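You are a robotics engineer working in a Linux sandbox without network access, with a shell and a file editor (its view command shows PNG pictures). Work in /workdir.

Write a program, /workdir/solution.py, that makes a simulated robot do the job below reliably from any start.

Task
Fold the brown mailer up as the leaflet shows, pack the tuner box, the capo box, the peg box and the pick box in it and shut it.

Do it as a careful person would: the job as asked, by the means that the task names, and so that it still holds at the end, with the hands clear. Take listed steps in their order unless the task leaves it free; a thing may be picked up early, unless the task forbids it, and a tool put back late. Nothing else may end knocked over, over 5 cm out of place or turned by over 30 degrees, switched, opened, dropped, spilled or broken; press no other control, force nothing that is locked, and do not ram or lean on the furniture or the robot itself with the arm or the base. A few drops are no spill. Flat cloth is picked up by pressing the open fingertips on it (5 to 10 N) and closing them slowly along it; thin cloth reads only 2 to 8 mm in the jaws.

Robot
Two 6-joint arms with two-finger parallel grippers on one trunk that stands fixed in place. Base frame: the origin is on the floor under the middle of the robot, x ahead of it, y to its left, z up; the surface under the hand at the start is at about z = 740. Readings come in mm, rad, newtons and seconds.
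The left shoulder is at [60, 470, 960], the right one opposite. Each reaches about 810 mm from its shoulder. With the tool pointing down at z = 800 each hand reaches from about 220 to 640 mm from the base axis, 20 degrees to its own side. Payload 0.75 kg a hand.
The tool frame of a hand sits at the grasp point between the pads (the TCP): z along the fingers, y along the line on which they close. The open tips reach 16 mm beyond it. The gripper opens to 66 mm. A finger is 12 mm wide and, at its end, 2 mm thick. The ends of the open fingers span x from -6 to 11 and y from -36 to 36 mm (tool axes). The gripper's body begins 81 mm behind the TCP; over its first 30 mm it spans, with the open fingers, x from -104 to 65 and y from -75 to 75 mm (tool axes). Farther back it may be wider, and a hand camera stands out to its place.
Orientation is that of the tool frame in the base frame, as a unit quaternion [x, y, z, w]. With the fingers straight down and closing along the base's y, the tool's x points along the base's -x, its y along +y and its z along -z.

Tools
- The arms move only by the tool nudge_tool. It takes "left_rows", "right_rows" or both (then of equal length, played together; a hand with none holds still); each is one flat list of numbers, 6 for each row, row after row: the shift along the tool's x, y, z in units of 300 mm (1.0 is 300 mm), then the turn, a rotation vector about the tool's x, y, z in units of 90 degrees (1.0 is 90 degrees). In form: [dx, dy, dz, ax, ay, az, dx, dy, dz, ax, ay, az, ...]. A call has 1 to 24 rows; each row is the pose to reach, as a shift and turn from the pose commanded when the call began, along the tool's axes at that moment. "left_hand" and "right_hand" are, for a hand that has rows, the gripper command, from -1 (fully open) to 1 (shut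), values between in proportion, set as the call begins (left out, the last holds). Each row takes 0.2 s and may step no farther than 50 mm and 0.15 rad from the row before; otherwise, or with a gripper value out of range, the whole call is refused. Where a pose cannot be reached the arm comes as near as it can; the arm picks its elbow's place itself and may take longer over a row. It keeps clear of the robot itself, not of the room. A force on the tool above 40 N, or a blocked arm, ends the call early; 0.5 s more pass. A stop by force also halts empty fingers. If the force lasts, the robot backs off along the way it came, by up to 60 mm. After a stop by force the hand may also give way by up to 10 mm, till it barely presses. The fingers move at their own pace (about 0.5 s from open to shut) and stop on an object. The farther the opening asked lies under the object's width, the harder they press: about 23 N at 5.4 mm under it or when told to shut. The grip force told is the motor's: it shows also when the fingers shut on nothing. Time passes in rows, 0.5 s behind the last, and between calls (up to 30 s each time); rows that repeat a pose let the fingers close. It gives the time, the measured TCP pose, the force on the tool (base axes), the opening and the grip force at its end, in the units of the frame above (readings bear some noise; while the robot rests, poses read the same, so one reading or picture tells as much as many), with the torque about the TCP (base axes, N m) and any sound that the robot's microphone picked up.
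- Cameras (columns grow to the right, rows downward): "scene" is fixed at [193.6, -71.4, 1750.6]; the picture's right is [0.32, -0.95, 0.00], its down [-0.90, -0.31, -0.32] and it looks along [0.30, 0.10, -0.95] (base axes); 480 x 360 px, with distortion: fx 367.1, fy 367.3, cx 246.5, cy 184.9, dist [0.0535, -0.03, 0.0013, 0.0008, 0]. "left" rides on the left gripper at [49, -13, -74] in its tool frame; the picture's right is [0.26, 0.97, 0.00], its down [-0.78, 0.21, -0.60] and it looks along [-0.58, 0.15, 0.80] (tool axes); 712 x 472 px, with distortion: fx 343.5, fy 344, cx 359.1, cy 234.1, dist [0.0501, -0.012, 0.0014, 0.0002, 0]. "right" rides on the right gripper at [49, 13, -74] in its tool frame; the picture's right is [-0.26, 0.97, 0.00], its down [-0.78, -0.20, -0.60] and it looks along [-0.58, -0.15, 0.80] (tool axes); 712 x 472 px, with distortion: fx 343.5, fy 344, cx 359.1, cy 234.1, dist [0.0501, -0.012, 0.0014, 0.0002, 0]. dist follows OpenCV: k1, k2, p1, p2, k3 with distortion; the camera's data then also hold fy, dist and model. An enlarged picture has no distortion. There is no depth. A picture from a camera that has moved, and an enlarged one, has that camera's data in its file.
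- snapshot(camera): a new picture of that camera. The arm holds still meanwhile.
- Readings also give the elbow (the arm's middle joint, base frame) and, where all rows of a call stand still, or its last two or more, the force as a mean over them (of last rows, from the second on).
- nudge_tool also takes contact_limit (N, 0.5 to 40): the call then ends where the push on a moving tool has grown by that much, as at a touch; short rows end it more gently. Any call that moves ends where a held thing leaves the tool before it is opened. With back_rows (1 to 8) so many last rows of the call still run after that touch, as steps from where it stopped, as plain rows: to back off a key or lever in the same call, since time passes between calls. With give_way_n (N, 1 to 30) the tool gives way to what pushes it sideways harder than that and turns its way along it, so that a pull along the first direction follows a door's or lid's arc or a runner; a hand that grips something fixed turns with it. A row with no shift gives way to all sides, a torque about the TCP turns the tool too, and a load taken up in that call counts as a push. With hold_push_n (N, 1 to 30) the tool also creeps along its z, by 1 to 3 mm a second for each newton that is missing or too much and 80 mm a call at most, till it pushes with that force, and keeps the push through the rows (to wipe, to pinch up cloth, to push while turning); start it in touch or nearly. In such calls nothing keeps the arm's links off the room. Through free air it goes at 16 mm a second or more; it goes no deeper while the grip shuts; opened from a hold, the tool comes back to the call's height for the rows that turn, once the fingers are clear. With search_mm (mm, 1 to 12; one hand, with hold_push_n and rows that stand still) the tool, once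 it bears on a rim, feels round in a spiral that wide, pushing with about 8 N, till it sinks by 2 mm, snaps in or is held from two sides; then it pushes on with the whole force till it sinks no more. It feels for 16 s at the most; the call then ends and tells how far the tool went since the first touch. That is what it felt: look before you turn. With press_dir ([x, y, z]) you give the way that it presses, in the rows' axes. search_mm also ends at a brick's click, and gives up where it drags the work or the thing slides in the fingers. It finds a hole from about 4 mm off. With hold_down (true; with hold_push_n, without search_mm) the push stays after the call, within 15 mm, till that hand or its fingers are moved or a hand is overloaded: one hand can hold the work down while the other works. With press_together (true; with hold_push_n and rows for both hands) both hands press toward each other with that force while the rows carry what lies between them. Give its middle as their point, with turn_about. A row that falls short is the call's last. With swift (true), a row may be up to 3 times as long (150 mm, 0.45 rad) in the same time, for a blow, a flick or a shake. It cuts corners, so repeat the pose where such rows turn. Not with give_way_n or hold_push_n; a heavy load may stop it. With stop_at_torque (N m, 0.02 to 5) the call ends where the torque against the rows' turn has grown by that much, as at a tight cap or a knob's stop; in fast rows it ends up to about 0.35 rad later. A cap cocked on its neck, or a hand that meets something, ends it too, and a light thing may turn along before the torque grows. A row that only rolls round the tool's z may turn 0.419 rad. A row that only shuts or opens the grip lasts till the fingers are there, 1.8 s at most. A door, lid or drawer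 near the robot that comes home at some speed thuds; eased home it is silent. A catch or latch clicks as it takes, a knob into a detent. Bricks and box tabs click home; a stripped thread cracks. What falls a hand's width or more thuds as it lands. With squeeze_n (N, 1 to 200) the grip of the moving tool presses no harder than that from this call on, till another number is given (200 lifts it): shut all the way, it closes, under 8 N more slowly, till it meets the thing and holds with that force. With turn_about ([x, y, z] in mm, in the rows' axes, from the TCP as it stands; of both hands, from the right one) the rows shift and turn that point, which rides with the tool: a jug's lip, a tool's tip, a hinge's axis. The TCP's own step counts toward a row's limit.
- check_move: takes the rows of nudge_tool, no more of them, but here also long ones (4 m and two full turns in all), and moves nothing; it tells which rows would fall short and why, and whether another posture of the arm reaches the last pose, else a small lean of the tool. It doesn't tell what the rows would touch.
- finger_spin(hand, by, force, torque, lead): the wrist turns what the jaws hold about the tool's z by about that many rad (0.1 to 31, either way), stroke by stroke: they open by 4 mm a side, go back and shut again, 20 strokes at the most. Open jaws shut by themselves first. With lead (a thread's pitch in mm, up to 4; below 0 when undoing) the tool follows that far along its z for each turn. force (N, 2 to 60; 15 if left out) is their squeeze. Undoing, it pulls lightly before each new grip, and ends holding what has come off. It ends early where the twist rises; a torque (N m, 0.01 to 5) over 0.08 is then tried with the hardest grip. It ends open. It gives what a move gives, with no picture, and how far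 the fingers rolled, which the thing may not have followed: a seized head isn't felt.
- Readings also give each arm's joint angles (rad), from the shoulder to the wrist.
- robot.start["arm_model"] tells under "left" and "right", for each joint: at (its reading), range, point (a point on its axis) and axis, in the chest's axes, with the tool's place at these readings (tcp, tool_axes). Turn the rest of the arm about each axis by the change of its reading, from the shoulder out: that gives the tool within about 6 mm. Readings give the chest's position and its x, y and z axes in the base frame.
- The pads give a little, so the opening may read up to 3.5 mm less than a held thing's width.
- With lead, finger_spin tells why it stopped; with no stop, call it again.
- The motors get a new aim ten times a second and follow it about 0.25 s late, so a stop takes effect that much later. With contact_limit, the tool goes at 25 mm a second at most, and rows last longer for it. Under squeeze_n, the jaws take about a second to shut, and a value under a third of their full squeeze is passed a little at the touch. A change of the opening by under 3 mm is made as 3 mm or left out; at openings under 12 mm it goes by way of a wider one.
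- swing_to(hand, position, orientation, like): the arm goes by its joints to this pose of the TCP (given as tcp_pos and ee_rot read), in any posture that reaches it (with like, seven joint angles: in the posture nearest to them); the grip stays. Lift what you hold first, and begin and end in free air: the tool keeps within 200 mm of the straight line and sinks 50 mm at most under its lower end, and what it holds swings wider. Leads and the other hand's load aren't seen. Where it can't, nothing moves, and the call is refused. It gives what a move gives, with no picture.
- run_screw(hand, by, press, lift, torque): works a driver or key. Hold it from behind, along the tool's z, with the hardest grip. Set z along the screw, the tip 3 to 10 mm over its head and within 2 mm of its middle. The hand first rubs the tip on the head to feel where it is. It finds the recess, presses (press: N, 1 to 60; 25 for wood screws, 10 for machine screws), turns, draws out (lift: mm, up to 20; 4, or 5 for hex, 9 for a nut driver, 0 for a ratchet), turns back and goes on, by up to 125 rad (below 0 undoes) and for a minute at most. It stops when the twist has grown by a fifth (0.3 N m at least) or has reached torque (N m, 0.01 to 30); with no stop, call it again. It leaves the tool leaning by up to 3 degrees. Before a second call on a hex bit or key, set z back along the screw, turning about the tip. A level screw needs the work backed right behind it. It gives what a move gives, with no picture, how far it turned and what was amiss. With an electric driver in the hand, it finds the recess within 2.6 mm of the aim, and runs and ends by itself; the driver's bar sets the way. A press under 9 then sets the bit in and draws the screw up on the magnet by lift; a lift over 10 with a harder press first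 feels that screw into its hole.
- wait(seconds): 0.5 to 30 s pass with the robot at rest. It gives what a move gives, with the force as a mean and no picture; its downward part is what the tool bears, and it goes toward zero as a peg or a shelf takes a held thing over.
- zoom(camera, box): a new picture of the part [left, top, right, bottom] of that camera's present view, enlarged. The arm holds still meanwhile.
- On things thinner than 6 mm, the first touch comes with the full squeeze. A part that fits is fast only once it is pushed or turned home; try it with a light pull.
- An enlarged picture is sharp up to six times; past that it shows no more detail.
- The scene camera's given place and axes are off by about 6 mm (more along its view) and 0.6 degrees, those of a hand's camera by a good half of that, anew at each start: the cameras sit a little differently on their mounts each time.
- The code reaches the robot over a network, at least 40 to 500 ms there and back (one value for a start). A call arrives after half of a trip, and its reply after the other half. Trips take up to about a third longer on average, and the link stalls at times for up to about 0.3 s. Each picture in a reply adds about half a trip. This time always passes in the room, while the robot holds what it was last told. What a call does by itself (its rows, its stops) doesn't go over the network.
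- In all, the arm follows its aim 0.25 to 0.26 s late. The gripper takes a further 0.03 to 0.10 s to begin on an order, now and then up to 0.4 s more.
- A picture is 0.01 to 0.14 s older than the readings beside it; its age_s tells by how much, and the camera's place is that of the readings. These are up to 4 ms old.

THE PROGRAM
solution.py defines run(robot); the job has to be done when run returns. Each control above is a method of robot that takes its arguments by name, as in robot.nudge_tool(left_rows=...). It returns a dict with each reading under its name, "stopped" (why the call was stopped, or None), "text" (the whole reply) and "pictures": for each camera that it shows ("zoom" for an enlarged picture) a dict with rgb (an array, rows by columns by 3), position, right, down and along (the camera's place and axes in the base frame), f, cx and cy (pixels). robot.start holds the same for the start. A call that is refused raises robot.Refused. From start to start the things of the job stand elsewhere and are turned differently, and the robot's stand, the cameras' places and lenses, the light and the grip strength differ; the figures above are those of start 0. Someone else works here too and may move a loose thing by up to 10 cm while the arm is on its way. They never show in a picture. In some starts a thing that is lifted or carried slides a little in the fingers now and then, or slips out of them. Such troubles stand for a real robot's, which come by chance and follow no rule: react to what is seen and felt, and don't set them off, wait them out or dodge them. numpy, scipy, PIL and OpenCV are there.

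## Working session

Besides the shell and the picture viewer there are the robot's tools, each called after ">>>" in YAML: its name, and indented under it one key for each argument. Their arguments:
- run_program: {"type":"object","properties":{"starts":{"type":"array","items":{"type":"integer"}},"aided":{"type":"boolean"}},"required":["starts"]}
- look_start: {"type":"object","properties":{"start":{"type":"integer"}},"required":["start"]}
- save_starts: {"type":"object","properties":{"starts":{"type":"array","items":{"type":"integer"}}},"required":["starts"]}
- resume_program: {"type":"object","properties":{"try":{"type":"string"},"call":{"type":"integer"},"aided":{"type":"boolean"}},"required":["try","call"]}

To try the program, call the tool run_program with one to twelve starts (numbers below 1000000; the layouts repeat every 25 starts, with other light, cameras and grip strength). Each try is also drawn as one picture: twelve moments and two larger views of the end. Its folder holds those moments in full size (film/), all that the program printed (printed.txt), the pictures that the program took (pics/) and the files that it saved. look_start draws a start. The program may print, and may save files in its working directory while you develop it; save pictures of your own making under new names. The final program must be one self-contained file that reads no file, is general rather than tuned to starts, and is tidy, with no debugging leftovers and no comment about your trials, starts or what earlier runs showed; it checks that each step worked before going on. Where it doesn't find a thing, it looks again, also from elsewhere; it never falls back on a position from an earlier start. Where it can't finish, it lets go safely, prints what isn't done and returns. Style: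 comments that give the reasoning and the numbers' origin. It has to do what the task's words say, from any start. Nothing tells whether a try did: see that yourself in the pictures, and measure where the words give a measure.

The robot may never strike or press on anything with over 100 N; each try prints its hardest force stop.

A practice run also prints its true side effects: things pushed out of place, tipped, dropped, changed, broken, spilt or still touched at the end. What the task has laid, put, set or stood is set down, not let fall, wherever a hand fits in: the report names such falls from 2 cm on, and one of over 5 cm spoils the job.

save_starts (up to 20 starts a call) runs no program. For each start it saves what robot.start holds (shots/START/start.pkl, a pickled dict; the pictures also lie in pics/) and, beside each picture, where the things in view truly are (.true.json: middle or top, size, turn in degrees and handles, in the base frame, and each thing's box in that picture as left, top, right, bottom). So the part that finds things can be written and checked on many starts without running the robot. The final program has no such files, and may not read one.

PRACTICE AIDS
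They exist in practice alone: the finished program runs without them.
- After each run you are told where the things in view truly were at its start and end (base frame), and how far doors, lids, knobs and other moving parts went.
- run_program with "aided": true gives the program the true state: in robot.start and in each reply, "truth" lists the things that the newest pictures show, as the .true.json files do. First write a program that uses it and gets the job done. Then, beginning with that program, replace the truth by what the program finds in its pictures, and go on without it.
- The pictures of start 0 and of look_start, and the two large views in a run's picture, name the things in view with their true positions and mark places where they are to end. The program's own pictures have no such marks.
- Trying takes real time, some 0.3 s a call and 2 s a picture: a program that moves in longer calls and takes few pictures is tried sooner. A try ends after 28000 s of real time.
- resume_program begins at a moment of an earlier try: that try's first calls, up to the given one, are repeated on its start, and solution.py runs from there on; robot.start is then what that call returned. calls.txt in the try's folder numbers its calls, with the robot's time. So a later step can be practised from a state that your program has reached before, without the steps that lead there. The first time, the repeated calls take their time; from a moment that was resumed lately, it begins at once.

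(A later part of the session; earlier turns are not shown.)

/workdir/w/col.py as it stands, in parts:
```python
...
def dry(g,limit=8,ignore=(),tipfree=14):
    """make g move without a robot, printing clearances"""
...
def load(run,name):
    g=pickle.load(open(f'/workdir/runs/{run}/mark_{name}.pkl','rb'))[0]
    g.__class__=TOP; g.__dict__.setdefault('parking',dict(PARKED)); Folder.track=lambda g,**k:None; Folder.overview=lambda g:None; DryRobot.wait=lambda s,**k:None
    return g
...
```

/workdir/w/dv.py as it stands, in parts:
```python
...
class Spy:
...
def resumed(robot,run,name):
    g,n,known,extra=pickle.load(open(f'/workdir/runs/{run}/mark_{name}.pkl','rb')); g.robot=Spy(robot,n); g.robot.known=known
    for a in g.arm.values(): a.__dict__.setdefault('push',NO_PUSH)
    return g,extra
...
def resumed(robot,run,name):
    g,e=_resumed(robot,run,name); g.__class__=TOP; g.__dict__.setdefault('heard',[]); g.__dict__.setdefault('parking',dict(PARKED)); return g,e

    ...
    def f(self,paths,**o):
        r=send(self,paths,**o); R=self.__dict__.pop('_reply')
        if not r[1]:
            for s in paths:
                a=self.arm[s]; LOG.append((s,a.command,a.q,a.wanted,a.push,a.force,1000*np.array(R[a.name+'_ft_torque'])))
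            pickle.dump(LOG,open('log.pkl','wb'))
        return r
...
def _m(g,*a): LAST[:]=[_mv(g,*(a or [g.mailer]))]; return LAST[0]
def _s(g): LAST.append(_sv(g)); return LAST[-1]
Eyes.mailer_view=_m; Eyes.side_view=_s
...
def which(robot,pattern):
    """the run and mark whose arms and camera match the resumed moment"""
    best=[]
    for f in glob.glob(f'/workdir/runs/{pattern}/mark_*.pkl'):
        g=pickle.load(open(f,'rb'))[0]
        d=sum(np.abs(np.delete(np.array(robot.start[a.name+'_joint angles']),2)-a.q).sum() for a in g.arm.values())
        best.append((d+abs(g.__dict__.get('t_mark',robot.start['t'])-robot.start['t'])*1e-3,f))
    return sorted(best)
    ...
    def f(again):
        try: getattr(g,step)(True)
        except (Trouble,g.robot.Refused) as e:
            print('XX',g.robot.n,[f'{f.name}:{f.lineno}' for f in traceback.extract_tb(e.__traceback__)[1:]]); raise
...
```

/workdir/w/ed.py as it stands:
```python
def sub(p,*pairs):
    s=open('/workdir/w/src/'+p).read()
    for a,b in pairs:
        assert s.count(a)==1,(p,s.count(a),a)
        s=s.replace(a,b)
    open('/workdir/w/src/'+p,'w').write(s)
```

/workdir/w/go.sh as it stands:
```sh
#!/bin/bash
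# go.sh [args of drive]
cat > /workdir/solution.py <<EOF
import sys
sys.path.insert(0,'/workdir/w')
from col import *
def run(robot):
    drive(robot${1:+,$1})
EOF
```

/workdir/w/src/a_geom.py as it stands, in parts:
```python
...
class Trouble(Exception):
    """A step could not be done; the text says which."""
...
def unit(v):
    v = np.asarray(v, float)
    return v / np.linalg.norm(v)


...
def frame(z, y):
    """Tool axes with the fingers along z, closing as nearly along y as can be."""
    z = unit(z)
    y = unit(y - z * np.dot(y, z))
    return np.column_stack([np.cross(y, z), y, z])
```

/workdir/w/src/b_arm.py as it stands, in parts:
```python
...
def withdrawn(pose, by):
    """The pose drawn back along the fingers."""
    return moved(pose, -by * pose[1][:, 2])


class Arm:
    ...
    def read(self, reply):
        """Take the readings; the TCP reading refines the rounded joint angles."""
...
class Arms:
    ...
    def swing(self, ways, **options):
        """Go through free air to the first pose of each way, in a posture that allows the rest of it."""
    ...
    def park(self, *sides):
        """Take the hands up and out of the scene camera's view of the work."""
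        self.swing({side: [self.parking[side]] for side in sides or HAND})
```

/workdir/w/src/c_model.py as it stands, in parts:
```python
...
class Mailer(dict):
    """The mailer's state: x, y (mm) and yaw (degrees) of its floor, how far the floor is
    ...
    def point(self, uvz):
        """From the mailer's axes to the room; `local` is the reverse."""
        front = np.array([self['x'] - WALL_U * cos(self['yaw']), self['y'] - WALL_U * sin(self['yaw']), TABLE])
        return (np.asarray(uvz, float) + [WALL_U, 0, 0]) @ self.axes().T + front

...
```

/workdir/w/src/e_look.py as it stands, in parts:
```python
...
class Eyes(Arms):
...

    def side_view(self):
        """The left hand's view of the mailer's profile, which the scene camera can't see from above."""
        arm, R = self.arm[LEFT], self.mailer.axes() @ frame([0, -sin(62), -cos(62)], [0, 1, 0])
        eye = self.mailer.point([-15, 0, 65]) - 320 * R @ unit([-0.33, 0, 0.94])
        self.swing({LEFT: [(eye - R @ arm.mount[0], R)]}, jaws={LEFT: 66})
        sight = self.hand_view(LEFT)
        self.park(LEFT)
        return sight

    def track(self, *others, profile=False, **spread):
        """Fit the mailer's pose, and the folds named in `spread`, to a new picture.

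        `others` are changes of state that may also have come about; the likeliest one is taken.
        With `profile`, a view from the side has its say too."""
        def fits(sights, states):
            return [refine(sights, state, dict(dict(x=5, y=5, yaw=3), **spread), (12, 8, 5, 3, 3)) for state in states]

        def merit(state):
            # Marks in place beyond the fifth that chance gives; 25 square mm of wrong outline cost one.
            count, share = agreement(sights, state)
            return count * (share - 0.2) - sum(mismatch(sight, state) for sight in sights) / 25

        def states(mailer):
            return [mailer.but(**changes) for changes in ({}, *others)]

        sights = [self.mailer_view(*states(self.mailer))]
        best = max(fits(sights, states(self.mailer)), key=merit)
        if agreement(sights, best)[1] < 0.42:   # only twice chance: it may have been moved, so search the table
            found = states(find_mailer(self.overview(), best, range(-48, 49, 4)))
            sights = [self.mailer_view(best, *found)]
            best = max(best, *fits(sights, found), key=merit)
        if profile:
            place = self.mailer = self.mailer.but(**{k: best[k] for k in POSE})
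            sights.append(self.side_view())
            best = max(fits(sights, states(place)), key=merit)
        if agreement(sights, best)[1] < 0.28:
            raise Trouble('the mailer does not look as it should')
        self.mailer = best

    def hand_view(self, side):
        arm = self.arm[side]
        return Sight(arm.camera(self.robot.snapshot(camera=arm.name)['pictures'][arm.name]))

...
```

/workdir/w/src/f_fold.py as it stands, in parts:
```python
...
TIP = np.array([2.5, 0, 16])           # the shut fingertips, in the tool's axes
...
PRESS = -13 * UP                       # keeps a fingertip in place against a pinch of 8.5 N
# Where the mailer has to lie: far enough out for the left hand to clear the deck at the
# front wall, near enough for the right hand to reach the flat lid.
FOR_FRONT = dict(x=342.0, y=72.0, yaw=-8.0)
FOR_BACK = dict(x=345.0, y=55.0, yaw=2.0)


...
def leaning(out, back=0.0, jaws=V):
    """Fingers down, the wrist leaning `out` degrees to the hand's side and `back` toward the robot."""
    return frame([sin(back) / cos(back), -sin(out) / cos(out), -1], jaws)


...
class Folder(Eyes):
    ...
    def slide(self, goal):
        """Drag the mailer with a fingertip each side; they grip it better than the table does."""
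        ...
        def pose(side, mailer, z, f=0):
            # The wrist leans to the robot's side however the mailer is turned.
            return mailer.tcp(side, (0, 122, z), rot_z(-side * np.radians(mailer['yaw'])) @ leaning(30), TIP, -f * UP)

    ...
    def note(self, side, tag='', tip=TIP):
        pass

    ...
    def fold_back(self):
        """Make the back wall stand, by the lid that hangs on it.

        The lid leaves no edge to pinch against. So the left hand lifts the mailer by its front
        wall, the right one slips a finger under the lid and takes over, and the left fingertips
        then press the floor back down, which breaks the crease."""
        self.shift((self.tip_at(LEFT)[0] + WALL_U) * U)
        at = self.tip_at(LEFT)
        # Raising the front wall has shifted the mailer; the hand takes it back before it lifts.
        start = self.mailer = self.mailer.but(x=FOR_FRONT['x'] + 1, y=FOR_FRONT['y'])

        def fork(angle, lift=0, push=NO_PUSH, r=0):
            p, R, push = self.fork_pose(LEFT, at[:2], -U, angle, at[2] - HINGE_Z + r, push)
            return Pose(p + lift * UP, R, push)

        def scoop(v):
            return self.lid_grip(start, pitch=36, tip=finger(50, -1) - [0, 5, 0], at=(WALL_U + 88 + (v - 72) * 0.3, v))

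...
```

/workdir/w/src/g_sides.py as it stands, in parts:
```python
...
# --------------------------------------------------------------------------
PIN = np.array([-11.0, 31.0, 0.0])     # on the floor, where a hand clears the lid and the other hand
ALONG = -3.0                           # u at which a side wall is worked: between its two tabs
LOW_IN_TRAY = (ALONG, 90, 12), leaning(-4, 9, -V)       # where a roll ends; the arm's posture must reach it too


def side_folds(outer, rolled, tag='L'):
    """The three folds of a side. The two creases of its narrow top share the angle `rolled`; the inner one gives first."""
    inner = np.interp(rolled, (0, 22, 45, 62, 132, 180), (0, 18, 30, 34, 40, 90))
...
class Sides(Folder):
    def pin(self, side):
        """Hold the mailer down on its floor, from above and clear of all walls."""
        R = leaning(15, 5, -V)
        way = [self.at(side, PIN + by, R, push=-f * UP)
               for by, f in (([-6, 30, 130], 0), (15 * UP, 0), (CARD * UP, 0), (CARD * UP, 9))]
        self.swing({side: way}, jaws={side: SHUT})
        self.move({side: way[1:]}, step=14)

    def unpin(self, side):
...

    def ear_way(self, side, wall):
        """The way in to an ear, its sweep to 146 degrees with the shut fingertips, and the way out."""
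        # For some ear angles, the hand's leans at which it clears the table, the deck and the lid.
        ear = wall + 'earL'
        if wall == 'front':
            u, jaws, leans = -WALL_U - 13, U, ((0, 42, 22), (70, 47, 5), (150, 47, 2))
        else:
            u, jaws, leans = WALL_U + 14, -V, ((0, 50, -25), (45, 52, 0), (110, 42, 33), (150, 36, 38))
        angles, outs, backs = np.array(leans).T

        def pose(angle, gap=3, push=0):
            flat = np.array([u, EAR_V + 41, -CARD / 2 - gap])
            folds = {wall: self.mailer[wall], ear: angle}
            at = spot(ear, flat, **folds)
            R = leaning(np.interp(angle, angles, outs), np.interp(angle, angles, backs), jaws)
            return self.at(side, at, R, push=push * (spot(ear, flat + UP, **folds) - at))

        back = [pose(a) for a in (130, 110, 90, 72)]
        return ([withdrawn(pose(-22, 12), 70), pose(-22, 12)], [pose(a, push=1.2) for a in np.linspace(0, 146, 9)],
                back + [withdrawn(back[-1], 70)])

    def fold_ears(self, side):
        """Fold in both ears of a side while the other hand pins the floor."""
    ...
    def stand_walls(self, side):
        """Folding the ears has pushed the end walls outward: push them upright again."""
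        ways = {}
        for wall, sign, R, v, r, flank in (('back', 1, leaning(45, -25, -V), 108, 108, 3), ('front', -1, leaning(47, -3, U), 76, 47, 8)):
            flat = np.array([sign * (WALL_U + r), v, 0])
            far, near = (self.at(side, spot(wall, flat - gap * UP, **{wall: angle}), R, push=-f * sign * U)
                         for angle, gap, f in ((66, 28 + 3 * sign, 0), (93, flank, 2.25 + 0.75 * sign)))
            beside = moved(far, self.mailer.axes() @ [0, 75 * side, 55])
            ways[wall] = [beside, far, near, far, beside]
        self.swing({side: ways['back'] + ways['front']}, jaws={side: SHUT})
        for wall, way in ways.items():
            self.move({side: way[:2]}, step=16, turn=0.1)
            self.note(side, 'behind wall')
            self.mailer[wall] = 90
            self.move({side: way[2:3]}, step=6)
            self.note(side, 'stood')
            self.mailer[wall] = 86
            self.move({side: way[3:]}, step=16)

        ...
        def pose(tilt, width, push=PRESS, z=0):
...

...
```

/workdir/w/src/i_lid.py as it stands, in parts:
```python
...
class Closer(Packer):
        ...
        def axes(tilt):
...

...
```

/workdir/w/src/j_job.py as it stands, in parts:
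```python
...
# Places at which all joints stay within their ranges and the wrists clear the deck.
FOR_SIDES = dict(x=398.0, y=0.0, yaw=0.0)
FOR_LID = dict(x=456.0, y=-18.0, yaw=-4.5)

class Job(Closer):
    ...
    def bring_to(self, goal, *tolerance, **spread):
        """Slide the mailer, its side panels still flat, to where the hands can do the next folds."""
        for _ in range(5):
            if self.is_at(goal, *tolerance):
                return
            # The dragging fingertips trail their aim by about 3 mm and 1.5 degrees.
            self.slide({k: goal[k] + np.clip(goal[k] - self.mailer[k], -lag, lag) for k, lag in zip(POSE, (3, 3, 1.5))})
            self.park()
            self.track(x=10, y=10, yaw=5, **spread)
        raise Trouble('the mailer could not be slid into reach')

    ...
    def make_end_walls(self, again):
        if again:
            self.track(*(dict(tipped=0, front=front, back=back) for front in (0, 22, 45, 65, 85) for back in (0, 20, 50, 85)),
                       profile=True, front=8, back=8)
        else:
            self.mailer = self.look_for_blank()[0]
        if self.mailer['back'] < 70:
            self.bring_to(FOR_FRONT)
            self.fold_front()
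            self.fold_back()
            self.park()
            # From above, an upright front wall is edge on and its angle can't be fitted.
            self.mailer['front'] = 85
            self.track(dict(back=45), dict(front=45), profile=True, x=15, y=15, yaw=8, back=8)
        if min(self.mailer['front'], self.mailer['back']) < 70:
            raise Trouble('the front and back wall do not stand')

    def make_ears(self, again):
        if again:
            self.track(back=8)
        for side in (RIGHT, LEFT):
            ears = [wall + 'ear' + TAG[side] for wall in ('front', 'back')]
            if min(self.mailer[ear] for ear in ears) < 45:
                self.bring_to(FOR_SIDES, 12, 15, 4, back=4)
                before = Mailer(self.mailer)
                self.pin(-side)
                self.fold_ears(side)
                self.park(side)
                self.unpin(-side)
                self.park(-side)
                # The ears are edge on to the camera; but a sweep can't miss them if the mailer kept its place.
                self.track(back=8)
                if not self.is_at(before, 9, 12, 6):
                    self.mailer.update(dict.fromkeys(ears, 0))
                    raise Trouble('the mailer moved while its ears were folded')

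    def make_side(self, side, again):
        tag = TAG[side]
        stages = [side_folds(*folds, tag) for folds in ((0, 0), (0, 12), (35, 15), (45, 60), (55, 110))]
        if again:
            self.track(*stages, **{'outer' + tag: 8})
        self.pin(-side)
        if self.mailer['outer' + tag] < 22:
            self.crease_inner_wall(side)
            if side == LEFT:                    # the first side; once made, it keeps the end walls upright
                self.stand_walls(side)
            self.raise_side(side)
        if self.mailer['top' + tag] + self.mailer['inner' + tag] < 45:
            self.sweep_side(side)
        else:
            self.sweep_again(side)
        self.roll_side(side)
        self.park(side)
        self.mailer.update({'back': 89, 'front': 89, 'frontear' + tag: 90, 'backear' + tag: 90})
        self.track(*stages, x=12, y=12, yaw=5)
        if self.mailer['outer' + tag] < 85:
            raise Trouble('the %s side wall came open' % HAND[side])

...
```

```bash
cd /workdir/w; cat > t12.py <<'EOF'
from col import *
g=load('096_start43','make_ears'); g.mailer=Mailer(x=398,y=0,yaw=0,front=86,back=83,frontearL=float(sys.argv[1]),frontearR=float(sys.argv[1]),backearL=-10,backearR=-10); dry(g,limit=9,ignore=('frontearL','backearL'),tipfree=6)
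g.pin(RIGHT); g.fold_ears(LEFT)
EOF
python t12.py -15; python - <<'EOF'
from ed import sub
sub('g_sides.py',("""            flat = np.array([u, EAR_V + 41, -CARD / 2 - gap])
""","""            flat = np.array([u, EAR_V + 37, -CARD / 2 - gap])
"""),
("""        back = [pose(a) for a in (130, 110, 90, 72)]
        return ([withdrawn(pose(-22, 12), 70), pose(-22, 12)], [pose(a, push=1.2) for a in np.linspace(0, 146, 9)],
                back + [withdrawn(back[-1], 70)])
""","""        # Overfolding a wall has bent its ears backward a little.
        first = min(self.mailer[wall + 'ear' + TAG[side]], -12) - 16
        behind, back = pose(first, 12), [pose(a) for a in (130, 110, 90, 72)]
        return ([withdrawn(behind, 70), behind], [pose(a, push=1.2) for a in np.linspace(first + 18, 146, 10)],
                back + [withdrawn(back[-1], 70)])
"""),
("""(('back', 1, leaning(45, -25, -V), 108, 108, 3),""","""(('back', 1, leaning(45, -17, -V), 108, 108, 4.5),"""),
("""            self.note(side, 'stood')
""","""            self.note(side, 'stood')
            self.robot.wait(seconds=4)
"""))
sub('e_look.py',("""    def side_view(self):
        \"\"\"The left hand's view of the mailer's profile, which the scene camera can't see from above.\"\"\"
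        arm, R = self.arm[LEFT], self.mailer.axes() @ frame([0, -sin(62), -cos(62)], [0, 1, 0])
        eye = self.mailer.point([-15, 0, 65]) - 320 * R @ unit([-0.33, 0, 0.94])
        self.swing({LEFT: [(eye - R @ arm.mount[0], R)]}, jaws={LEFT: 66})
        sight = self.hand_view(LEFT)
        self.park(LEFT)
        return sight
""","""    def side_view(self, side):
        \"\"\"A hand's view of the mailer's profile, which the scene camera can't see from above.\"\"\"
        R = frame([0, -sin(62), -cos(62)], [0, 1, 0])
        eye = [-15, 0, 65] - 320 * R @ unit([-0.33, 0, 0.94])
        self.swing({side: [self.mailer.tcp(side, eye, R, self.arm[LEFT].mount[0])]}, jaws={side: 66})
        sight = self.hand_view(side)
        self.park(side)
        return sight
"""),
("def track(self, *others, profile=False, **spread):","def track(self, *others, profile=None, **spread):"),
("With `profile`, a view from the side has its say too.","With `profile`, a view from that side has its say too."),
("sights.append(self.side_view())","sights.append(self.side_view(profile))"))
s=open('src/j_job.py').read().replace('profile=True','profile=LEFT'); open('src/j_job.py','w').write(s)
s=open('dv.py').read().replace('def _s(g): LAST.append(_sv(g))','def _s(g,side): LAST.append(_sv(g,side))'); open('dv.py','w').write(s)
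EOF
grep -n "profile\|side_view" src/*.py; python t12.py -15; python t12.py -45
```

```text
pin:30 n=29    
pin:31 n=12 Rf+/table:8@10 Rf-/table:9@10   
fold_ears:61 n=17 Rf+/table:8@0 Rf-/table:9@0  q4=0.06 
fold_ears:63 n=6 Rf+/table:8@0 Rf-/table:9@0   
fold_ears:65 n=20 Lf-/front:0@19 Rf+/table:8@0 Rf-/table:9@0   
fold_ears:70 n=11 Rf+/table:8@0 Rf-/table:9@0 Lbar/wingL:9@2   
fold_ears:63 n=18 Rf+/table:8@0 Lbar/table:8@17 Rf-/table:9@0   
fold_ears:65 n=26 Rf+/table:8@0 Rf-/table:9@0  q4=0.26 
fold_ears:70 n=15 Rf+/table:8@0 Rf-/table:9@0  q4=0.29 
src/e_look.py:122:    def side_view(self, side):
src/e_look.py:123:        """A hand's view of the mailer's profile, which the scene camera can't see from above."""
src/e_look.py:131:    def track(self, *others, profile=None, **spread):
src/e_look.py:135:        With `profile`, a view from that side has its say too."""
src/e_look.py:153:        if profile:
src/e_look.py:155:            sights.append(self.side_view(profile))
src/j_job.py:37:                       profile=LEFT, front=8, back=8)
src/j_job.py:47:            self.track(dict(back=45), dict(front=45), profile=LEFT, x=15, y=15, yaw=8, back=8)
src/j_job.py:126:        self.track(*(dict(wingL=wing, wingR=wing, lid=lid, flap=flap) for wing, lid, flap in states), profile=LEFT, x=8, lid=6)
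pin:30 n=29    
pin:31 n=12 Rf+/table:8@10 Rf-/table:9@10   
fold_ears:63 n=17 Rf+/table:8@0 Rf-/table:9@0  q4=0.07 
fold_ears:65 n=6 Rf+/table:8@0 Rf-/table:9@0   
fold_ears:67 n=21 Lf-/front:-1@20 Rf+/table:8@0 Rf-/table:9@0   
fold_ears:72 n=9 Rf+/table:8@0 Rf-/table:9@0   
fold_ears:65 n=18 Rf+/table:8@0 Lbar/table:8@17 Rf-/table:9@0   
fold_ears:67 n=27 Rf+/table:8@0 Rf-/table:9@0 Lbar/table:9@0  q4=0.26 
fold_ears:72 n=15 Rf+/table:8@0 Rf-/table:9@0  q4=0.29 
pin:30 n=29    
pin:31 n=12 Rf+/table:8@10 Rf-/table:9@10   
fold_ears:63 n=17 Lbar/deck:5@16 Rf+/table:8@0 Rf-/table:9@0  q4=0.03 
fold_ears:65 n=6 Lbar/deck:5@0 Rf+/table:8@0 Rf-/table:9@0   
fold_ears:67 n=21 Lf-/front:-1@20 Rf+/table:8@0 Rf-/table:9@0   
fold_ears:72 n=9 Rf+/table:8@0 Rf-/table:9@0   
fold_ears:65 n=18 Rf+/table:8@0 Lbar/table:8@17 Rf-/table:9@0   
fold_ears:67 n=27 Rf+/table:8@0 Rf-/table:9@0 Lbar/table:9@0  q4=0.26 
fold_ears:72 n=15 Rf+/table:8@0 Rf-/table:9@0  q4=0.29 
```

```bash
cd /workdir/w; python - <<'EOF'
from ed import sub
sub('f_fold.py',("""# Where the mailer has to lie: far enough out for the left hand to clear the deck at the
# front wall, near enough for the right hand to reach the flat lid.
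FOR_FRONT = dict(x=342.0, y=72.0, yaw=-8.0)
FOR_BACK = dict(x=345.0, y=55.0, yaw=2.0)
""","""PIN = np.array([-11.0, 31.0, 0.0])     # on the floor, where a hand clears the lid and the other hand
# Where the mailer has to lie: far enough out for the left hand to clear the deck at the
# front wall, then near enough for the right hand to reach the flat lid.
FOR_FRONT = dict(x=350.0, y=72.0, yaw=-8.0)
FOR_LIFT = dict(x=343.0, y=72.0)
FOR_BACK = dict(x=345.0, y=55.0, yaw=2.0)
"""),
("self.mailer.but(x=FOR_FRONT['x'] + 1, y=FOR_FRONT['y'])","self.mailer.but(**FOR_LIFT)"),
("""            # The wrist leans to the robot's side however the mailer is turned.
""","""            if mailer['outer' + TAG[side]] > 22:
                return mailer.tcp(side, PIN + z * UP, leaning(15, 5, -V), TIP, -f * UP)
            # On a flat side panel, the wrist can lean to the robot's side however the mailer is turned.
"""))
sub('g_sides.py',("""PIN = np.array([-11.0, 31.0, 0.0])     # on the floor, where a hand clears the lid and the other hand
""",""))
s=open('src/j_job.py').read()
a=s.index("    def make_ears"); b=s.index("    def make_side")
s=s[:a]+'''    def make_ears(self, again):
        if again:
            self.track(back=8)
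        for side in (RIGHT, LEFT):
            ears = [wall + 'ear' + TAG[side] for wall in ('front', 'back')]
            if min(self.mailer[ear] for ear in ears) < 45:
                self.bring_to(FOR_SIDE[LEFT], 8, 8, 3, back=4)
                self.pin(-side)
                self.fold_ears(side)
                self.park(side)
                self.unpin(-side)
                self.park(-side)
                missed = (84, 5), (84, 35), (30, 84), (-10, 84), (-45, 84), (-10, 5)
                self.track(*(dict(zip(ears, angles)) for angles in missed), profile=side, back=8)
                if min(self.mailer[ear] for ear in ears) < 45:
                    raise Trouble('an ear on the %s is not folded in' % HAND[side])

'''+s[b:]
open('src/j_job.py','w').write(s)
sub('j_job.py',("FOR_SIDES = dict(x=398.0, y=0.0, yaw=0.0)\n","FOR_SIDE = {LEFT: dict(x=398.0, y=0.0, yaw=0.5), RIGHT: dict(x=396.0, y=18.0, yaw=-1.5)}\n"),
("""Slide the mailer, its side panels still flat, to where""","""Slide the mailer, at least one side panel still flat, to where"""),
("""        self.pin(-side)
        if self.mailer['outer' + tag] < 22:
""","""        if min(self.mailer['outerL'], self.mailer['outerR']) < 22:
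            self.bring_to(FOR_SIDE[side], 14, 18, 4)
        self.pin(-side)
        if self.mailer['outer' + tag] < 22:
"""))
EOF
grep -n "FOR_SIDES" src/*.py; cat > t13.py <<'EOF'
from col import *
g=load('096_start43','make_left'); dry(g,limit=9,tipfree=16)
g.slide(dict(x=420,y=-10,yaw=5)); g.park()
EOF
python t13.py; cat > /workdir/solution.py <<'EOF'
import sys
sys.path.insert(0,'/workdir/w')
from col import *
def run(robot):
    c=[f for d,f in which(robot,'096_*') if f.endswith('mark_make_ears.pkl')]
    run=c[0].split('/')[-2]; g=resumed(robot,run,'make_ears')[0]; print(run, g.robot.known)
    for side in (RIGHT,LEFT):
        ears = [wall + 'ear' + TAG[side] for wall in ('front', 'back')]
        missed = (84, 5), (84, 35), (30, 84), (-10, 84), (-45, 84), (-10, 5)
        t=time.time()
        g.track(*(dict(zip(ears, angles)) for angles in missed), profile=side, back=8); print(time.time()-t)
    try: g.make_ears(True)
    except Trouble as e: print(e)
    print(g.robot.known)
EOF
```

```text
slide:60 n=35    
slide:61 n=9 Lf-/innerL:5@8 Lf-/topL:5@8 Lcam/lid:8@8 Lcam/wingL:8@8 Lf-/front:9@8 Lf-/frontearL:9@8   
slide:63 n=11 Lf-/outerL:-13@0 Lf-/innerL:-13@2 Lf-/topL:-13@2 Lf-/frontearL:-13@0 Lf+/front:-4@0 Lf-/front:-3@0   
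slide:64 n=9 Lf-/topL:5@0 Lf-/innerL:5@0 Lcam/lid:8@0 Lcam/wingL:8@0 Lf-/front:9@0 Lf-/frontearL:9@0   
<module>:3 n=34    
```

>>> resume_program:
  try: "096_start44"
  call: 204
  aided: true

```text
start 44: the program ran to its end; ended at 580 s after 24 calls; force stops 0; side effects: none; picture: runs/097_start44/film.png
truly, at the start (base frame, mm): brown mailer middle [316.0, 9.0, 741.0], turned -107.0 degrees; tuner box middle [514.0, 287.0, 750.0], turned -89.0 degrees; brown mailer inside top [320.0, 8.0, 743.0], turned -107.0 degrees; capo box middle [692.0, 242.0, 749.0], turned -107.0 degrees; peg box middle [521.0, -232.0, 750.0], turned -109.0 degrees; pick box middle [442.0, -276.0, 749.0], turned -98.0 degrees; brown mailer right back ear middle [362.0, -125.0, 741.0], turned to 0.0 degrees (shut 90.0, open 0.0); brown mailer right outer wall middle [281.0, -108.0, 741.0], turned to -0.0 degrees (shut 90.0, open 0.0); brown mailer right wall top middle [271.0, -139.0, 741.0], turned to 0.0 degrees (shut 90.0, open 0.0); brown mailer right inner wall middle [262.0, -169.0, 741.0], turned to 0.0 degrees (shut 90.0, open 0.0); brown mailer right lid wing middle [446.0, -138.0, 741.0], turned to 0.0 degrees (shut 90.0, open 0.0); brown mailer right front ear middle [204.0, -77.0, 741.0], turned to -0.0 degrees (shut 90.0, open 0.0); brown mailer back wall middle [397.0, -16.0, 741.0], turned to -0.0 degrees (shut 90.0, open 0.0); brown mailer lid middle [475.0, -39.0, 741.0], turned to -0.0 degrees (shut 90.0, open 0.0); brown mailer front wall middle [236.0, 33.0, 741.0], turned to 0.0 degrees (shut 90.0, open 0.0); brown mailer left front ear middle [270.0, 142.0, 741.0], turned to -0.0 degrees (shut 90.0, open 0.0)
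truly, at the end (base frame, mm): brown mailer middle [398.0, -1.0, 741.0], turned -92.0 degrees; tuner box middle [401.0, 402.0, 750.0], turned -91.0 degrees; brown mailer inside top [402.0, -1.0, 743.0], turned -92.0 degrees; capo box middle [503.0, 398.0, 749.0], turned -91.0 degrees; peg box middle [494.0, -414.0, 750.0], turned -90.0 degrees; pick box middle [393.0, -412.0, 749.0], turned -90.0 degrees; brown mailer front wall middle [341.0, 1.0, 770.0], turned to 85.6 degrees (shut 90.0, open 0.0); brown mailer right front ear middle [321.0, -106.0, 767.0], turned to -42.5 degrees (shut 90.0, open 0.0); brown mailer left back ear middle [440.0, 89.0, 774.0], turned to 86.1 degrees (shut 90.0, open 0.0); brown mailer back wall middle [461.0, -3.0, 769.0], turned to 75.5 degrees (shut 90.0, open 0.0); brown mailer left outer wall middle [402.0, 121.0, 742.0], turned to 0.1 degrees (shut 90.0, open 0.0); brown mailer left front ear middle [328.0, 109.0, 767.0], turned to -42.6 degrees (shut 90.0, open 0.0); brown mailer left wall top middle [403.0, 153.0, 742.0], turned to 0.4 degrees (shut 90.0, open 0.0); brown mailer lid middle [481.0, -4.0, 849.0], turned to 0.6 degrees (shut 90.0, open 0.0); brown mailer right wall top middle [393.0, -155.0, 742.0], turned to 0.2 degrees (shut 90.0, open 0.0); brown mailer right back ear middle [434.0, -94.0, 774.0], turned to 86.2 degrees (shut 90.0, open 0.0)
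truly, parts that move: brown mailer right back ear turns from 90 (shut) to 0 (open) degrees: 0 at the start, -20.8 to 146.9 on the way, 86.2 at the end; brown mailer right outer wall turns from 90 (shut) to 0 (open) degrees: -0 at the start, -0.2 to 1.6 on the way, 0 at the end; brown mailer right wall top turns from 90 (shut) to 0 (open) degrees: 0 at the start, 0 to 0.4 on the way, 0.2 at the end; brown mailer right inner wall turns from 90 (shut) to 0 (open) degrees: 0 at the start, -0.1 to 0 on the way, -0.1 at the end; brown mailer right lid wing turns from 90 (shut) to 0 (open) degrees: 0 at the start, -8.3 to 3.6 on the way, -0.7 at the end; brown mailer right front ear turns from 90 (shut) to 0 (open) degrees: -0 at the start, -75.5 to 0.1 on the way, -42.5 at the end; brown mailer back wall turns from 90 (shut) to 0 (open) degrees: -0 at the start, -0.1 to 145.2 on the way, 75.5 at the end; brown mailer lid turns from 90 (shut) to 0 (open) degrees: -0 at the start, -6.1 to 6.9 on the way, 0.6 at the end
096_start44 {'innerR': -0.1, 'innerL': -0.0, 'topR': 0.2, 'topL': 0.4, 'frontearL': -42.6, 'backearR': 86.2, 'outerL': 0.1, 'outerR': 0.0, 'wingR': -0.7, 'frontearR': -42.5, 'backearL': 86.2, 'front': 85.6, 'back': 75.5, 'wingL': 0.1, 'lid': 0.6, 'flap': 0.5}
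208 TRACK/4 x=399.0 yaw=-1.2 y=6.1 front=80 back=76 frontearR=-45 backearR=84 frontearL=84 backearL=84 agree 0.85/12596 0.66/14711 | TRUE fEL=-43 fER=-42 @398,-1,-2
8.152865648269653
212 TRACK/4 x=399.4 yaw=-1.1 y=5.6 front=80 back=76 frontearR=-45 backearR=84 frontearL=-45 backearL=84 agree 0.84/12130 0.53/14339 | TRUE fEL=-43 fER=-42 @398,-1,-2
7.627734661102295
213 TRACK/1 x=399.0 yaw=-1.1 y=5.9 front=80 back=76 frontearR=-45 backearR=84 frontearL=-45 backearL=84 agree 0.84/11909 | TRUE fEL=-43 fER=-42 @398,-1,-2
  !! call 217 right hand out of reach, approached as far as the arm can: row 17 (row 17: the arm would meet the robot's body; short by 3.0 mm and 0.017 rad)
  !! call 220 right hand out of reach, approached as far as the arm can: row 1 (row 1: the arm would meet the robot's body; short by 3.0 mm and 0.0 rad)
  !! call 223 right hand out of reach, approached as far as the arm can: row 1 (row 1: the arm would meet the robot's body; short by 5.0 mm and 0.017 rad)
  !! call 226 right hand out of reach, approached as far as the arm can: row 1 (row 1: the arm would meet the robot's body; short by 4.0 mm and 0.0 rad)
the move was stopped: a row fell short
{'innerR': -0.1, 'innerL': -0.0, 'topR': 0.2, 'topL': 0.4, 'frontearL': -42.6, 'backearR': 86.2, 'outerL': 0.1, 'outerR': 0.0, 'wingR': -0.7, 'frontearR': -42.5, 'backearL': 86.1, 'front': 85.6, 'back': 75.5, 'wingL': 0.1, 'lid': 0.6, 'flap': 0.5}
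```

>>> resume_program:
  try: "096_start41"
  call: 226
  aided: true

```text
start 41: the program ran to its end; ended at 727 s after 37 calls; force stops 0; side effects: none; picture: runs/098_start41/film.png
truly, at the start (base frame, mm): brown mailer middle [322.0, 95.0, 741.0], turned -101.0 degrees; tuner box middle [548.0, 300.0, 750.0], turned -76.0 degrees; brown mailer inside top [326.0, 94.0, 743.0], turned -101.0 degrees; capo box middle [479.0, 255.0, 749.0], turned -61.0 degrees; peg box middle [644.0, -200.0, 750.0], turned -66.0 degrees; pick box middle [425.0, -171.0, 749.0], turned -105.0 degrees; brown mailer left outer wall middle [346.0, 214.0, 741.0], turned to -0.0 degrees (shut 90.0, open 0.0); brown mailer left wall top middle [352.0, 246.0, 741.0], turned to 0.0 degrees (shut 90.0, open 0.0); brown mailer left back ear middle [425.0, 191.0, 741.0], turned to 0.0 degrees (shut 90.0, open 0.0); brown mailer left inner wall middle [358.0, 276.0, 741.0], turned to 0.0 degrees (shut 90.0, open 0.0); brown mailer left front ear middle [263.0, 223.0, 741.0], turned to -0.0 degrees (shut 90.0, open 0.0); brown mailer right inner wall middle [286.0, -87.0, 741.0], turned to 0.0 degrees (shut 90.0, open 0.0); brown mailer right wall top middle [292.0, -56.0, 741.0], turned to 0.0 degrees (shut 90.0, open 0.0); brown mailer right outer wall middle [299.0, -25.0, 741.0], turned to -0.0 degrees (shut 90.0, open 0.0); brown mailer back wall middle [405.0, 78.0, 741.0], turned to -0.0 degrees (shut 90.0, open 0.0); brown mailer right front ear middle [219.0, -1.0, 741.0], turned to -0.0 degrees (shut 90.0, open 0.0)
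truly, at the end (base frame, mm): brown mailer middle [398.0, 1.0, 741.0], turned -90.0 degrees; tuner box middle [494.0, 405.0, 750.0], turned -90.0 degrees; brown mailer inside top [402.0, 1.0, 743.0], turned -90.0 degrees; capo box middle [394.0, 405.0, 749.0], turned -90.0 degrees; peg box middle [497.0, -408.0, 750.0], turned -90.0 degrees; pick box middle [397.0, -409.0, 749.0], turned -90.0 degrees; brown mailer right inner wall middle [398.0, -184.0, 742.0], turned to -0.1 degrees (shut 90.0, open 0.0); brown mailer left inner wall middle [398.0, 186.0, 742.0], turned to -0.0 degrees (shut 90.0, open 0.0); brown mailer left wall top middle [398.0, 155.0, 742.0], turned to 0.3 degrees (shut 90.0, open 0.0); brown mailer right wall top middle [398.0, -153.0, 742.0], turned to 0.2 degrees (shut 90.0, open 0.0); brown mailer left lid wing middle [482.0, 104.0, 850.0], turned to 0.1 degrees (shut 90.0, open 0.0); brown mailer right lid wing middle [482.0, -102.0, 850.0], turned to -0.3 degrees (shut 90.0, open 0.0); brown mailer left front ear middle [359.0, 96.0, 773.0], turned to 78.2 degrees (shut 90.0, open 0.0); brown mailer right front ear middle [360.0, -90.0, 774.0], turned to 87.6 degrees (shut 90.0, open 0.0); brown mailer left outer wall middle [398.0, 123.0, 742.0], turned to 0.0 degrees (shut 90.0, open 0.0); brown mailer right outer wall middle [398.0, -121.0, 742.0], turned to 0.2 degrees (shut 90.0, open 0.0)
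truly, parts that move: brown mailer left outer wall turns from 90 (shut) to 0 (open) degrees: -0 at the start, -0.1 to 1.6 on the way, 0 at the end; brown mailer left wall top turns from 90 (shut) to 0 (open) degrees: 0 at the start, 0 to 0.4 on the way, 0.3 at the end; brown mailer left back ear turns from 90 (shut) to 0 (open) degrees: 0 at the start, -11.4 to 145.6 on the way, 85.7 at the end; brown mailer left inner wall turns from 90 (shut) to 0 (open) degrees: 0 at the start, 0 to 0 on the way, -0 at the end; brown mailer left front ear turns from 90 (shut) to 0 (open) degrees: -0 at the start, -64.8 to 153.9 on the way, 78.2 at the end; brown mailer right inner wall turns from 90 (shut) to 0 (open) degrees: 0 at the start, -0.1 to 0 on the way, -0.1 at the end; brown mailer right wall top turns from 90 (shut) to 0 (open) degrees: 0 at the start, 0 to 0.4 on the way, 0.2 at the end; brown mailer right outer wall turns from 90 (shut) to 0 (open) degrees: -0 at the start, -0.3 to 1.4 on the way, 0.2 at the end
096_start41 {'innerL': -0.0, 'topL': 0.3, 'frontearL': 90.8, 'outerL': 0.0, 'backearL': 3.2, 'front': 79.5, 'innerR': -0.1, 'wingL': 0.1, 'back': 78.0, 'topR': 0.2, 'lid': 0.2, 'frontearR': 87.7, 'outerR': 0.1, 'backearR': 86.7, 'wingR': -0.3, 'flap': 0.7}
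230 TRACK/4 x=403.2 yaw=-2.8 y=1.1 front=80 back=78 frontearR=84 backearR=84 frontearL=84 backearL=84 agree 0.76/8960 0.56/8026 | TRUE fEL=91 fER=88 @401,0,-3
6.875598192214966
234 TRACK/4 x=403.5 yaw=-2.9 y=0.9 front=80 back=78 frontearR=84 backearR=84 frontearL=84 backearL=5 agree 0.80/8370 0.51/16018 | TRUE fEL=91 fER=88 @401,0,-3
7.4785497188568115
235 TRACK/1 x=403.2 yaw=-2.9 y=1.0 front=80 back=78 frontearR=84 backearR=84 frontearL=84 backearL=5 agree 0.83/8348 | TRUE fEL=91 fER=88 @401,0,-3
241 TRACK/1 x=399.8 yaw=-0.2 y=1.5 front=80 back=78 frontearR=84 backearR=84 frontearL=84 backearL=5 agree 0.81/8032 | TRUE fEL=91 fER=88 @397,1,0
246 at ear l tip [-87.1 116.4   8.3] lag [ 0.5 -0.   0.9] F [-2.  1. -0.] w 0.0 sq 22.2 back=78 bER=87 front=80 fEL=91 fER=88 @397,1,0
247 ear l tip [-36.4  60.8  17.8] lag [2.7 1.1 0.8] F [ 1.  1. -0.] w 0.0 sq 22.3 back=78 bEL=3 bER=87 front=80 fEL=149 fER=88 @397,1,0
250 at ear l tip [ 87.4 115.4   9.9] lag [-0.3  0.9 -0.8] F [ 4. -1. -1.] w 0.0 sq 22.2 back=78 bEL=3 bER=87 front=80 fER=88 @398,1,0
252 ear l tip [36.3 61.6 21.2] lag [-1.7  0.3 -0.9] F [-0.  1. -0.] w 0.0 sq 22.3 back=75 bEL=145 bER=87 front=81 fEL=107 fER=88 @398,1,0
263 TRACK/4 x=400.7 yaw=-0.2 y=1.9 front=80 back=75 frontearR=84 backearR=84 frontearL=84 backearL=84 agree 0.77/7998 0.57/16837 | TRUE fEL=78 fER=88 @398,1,0
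{'innerL': -0.0, 'topL': 0.3, 'frontearL': 78.2, 'outerL': 0.0, 'backearL': 85.7, 'front': 76.6, 'innerR': -0.1, 'wingL': 0.1, 'back': 75.1, 'topR': 0.2, 'lid': 0.2, 'frontearR': 87.6, 'outerR': 0.2, 'backearR': 86.6, 'wingR': -0.3, 'flap': 0.7}
```

```bash
cd /workdir/w; python - <<'EOF'
from ed import sub
sub('g_sides.py',("""        first = min(self.mailer[wall + 'ear' + TAG[side]], -12) - 16
        behind, back = pose(first, 12), [pose(a) for a in (130, 110, 90, 72)]
        return ([withdrawn(behind, 70), behind], [pose(a, push=1.2) for a in np.linspace(first + 18, 146, 10)],
""","""        behind, back = pose(-28, 12), [pose(a) for a in (130, 110, 90, 72)]
        return ([withdrawn(behind, 70), behind], [pose(a, push=1.2) for a in np.linspace(-10, 146, 10)],
"""))
sub('j_job.py',("missed = (84, 5), (84, 35), (30, 84), (-10, 84), (-45, 84), (-10, 5)","missed = (84, 0), (84, 35), (30, 84), (-20, 84), (-20, 0)"))
EOF
./go.sh; python -c "import col"
```

```text
(no output)
```

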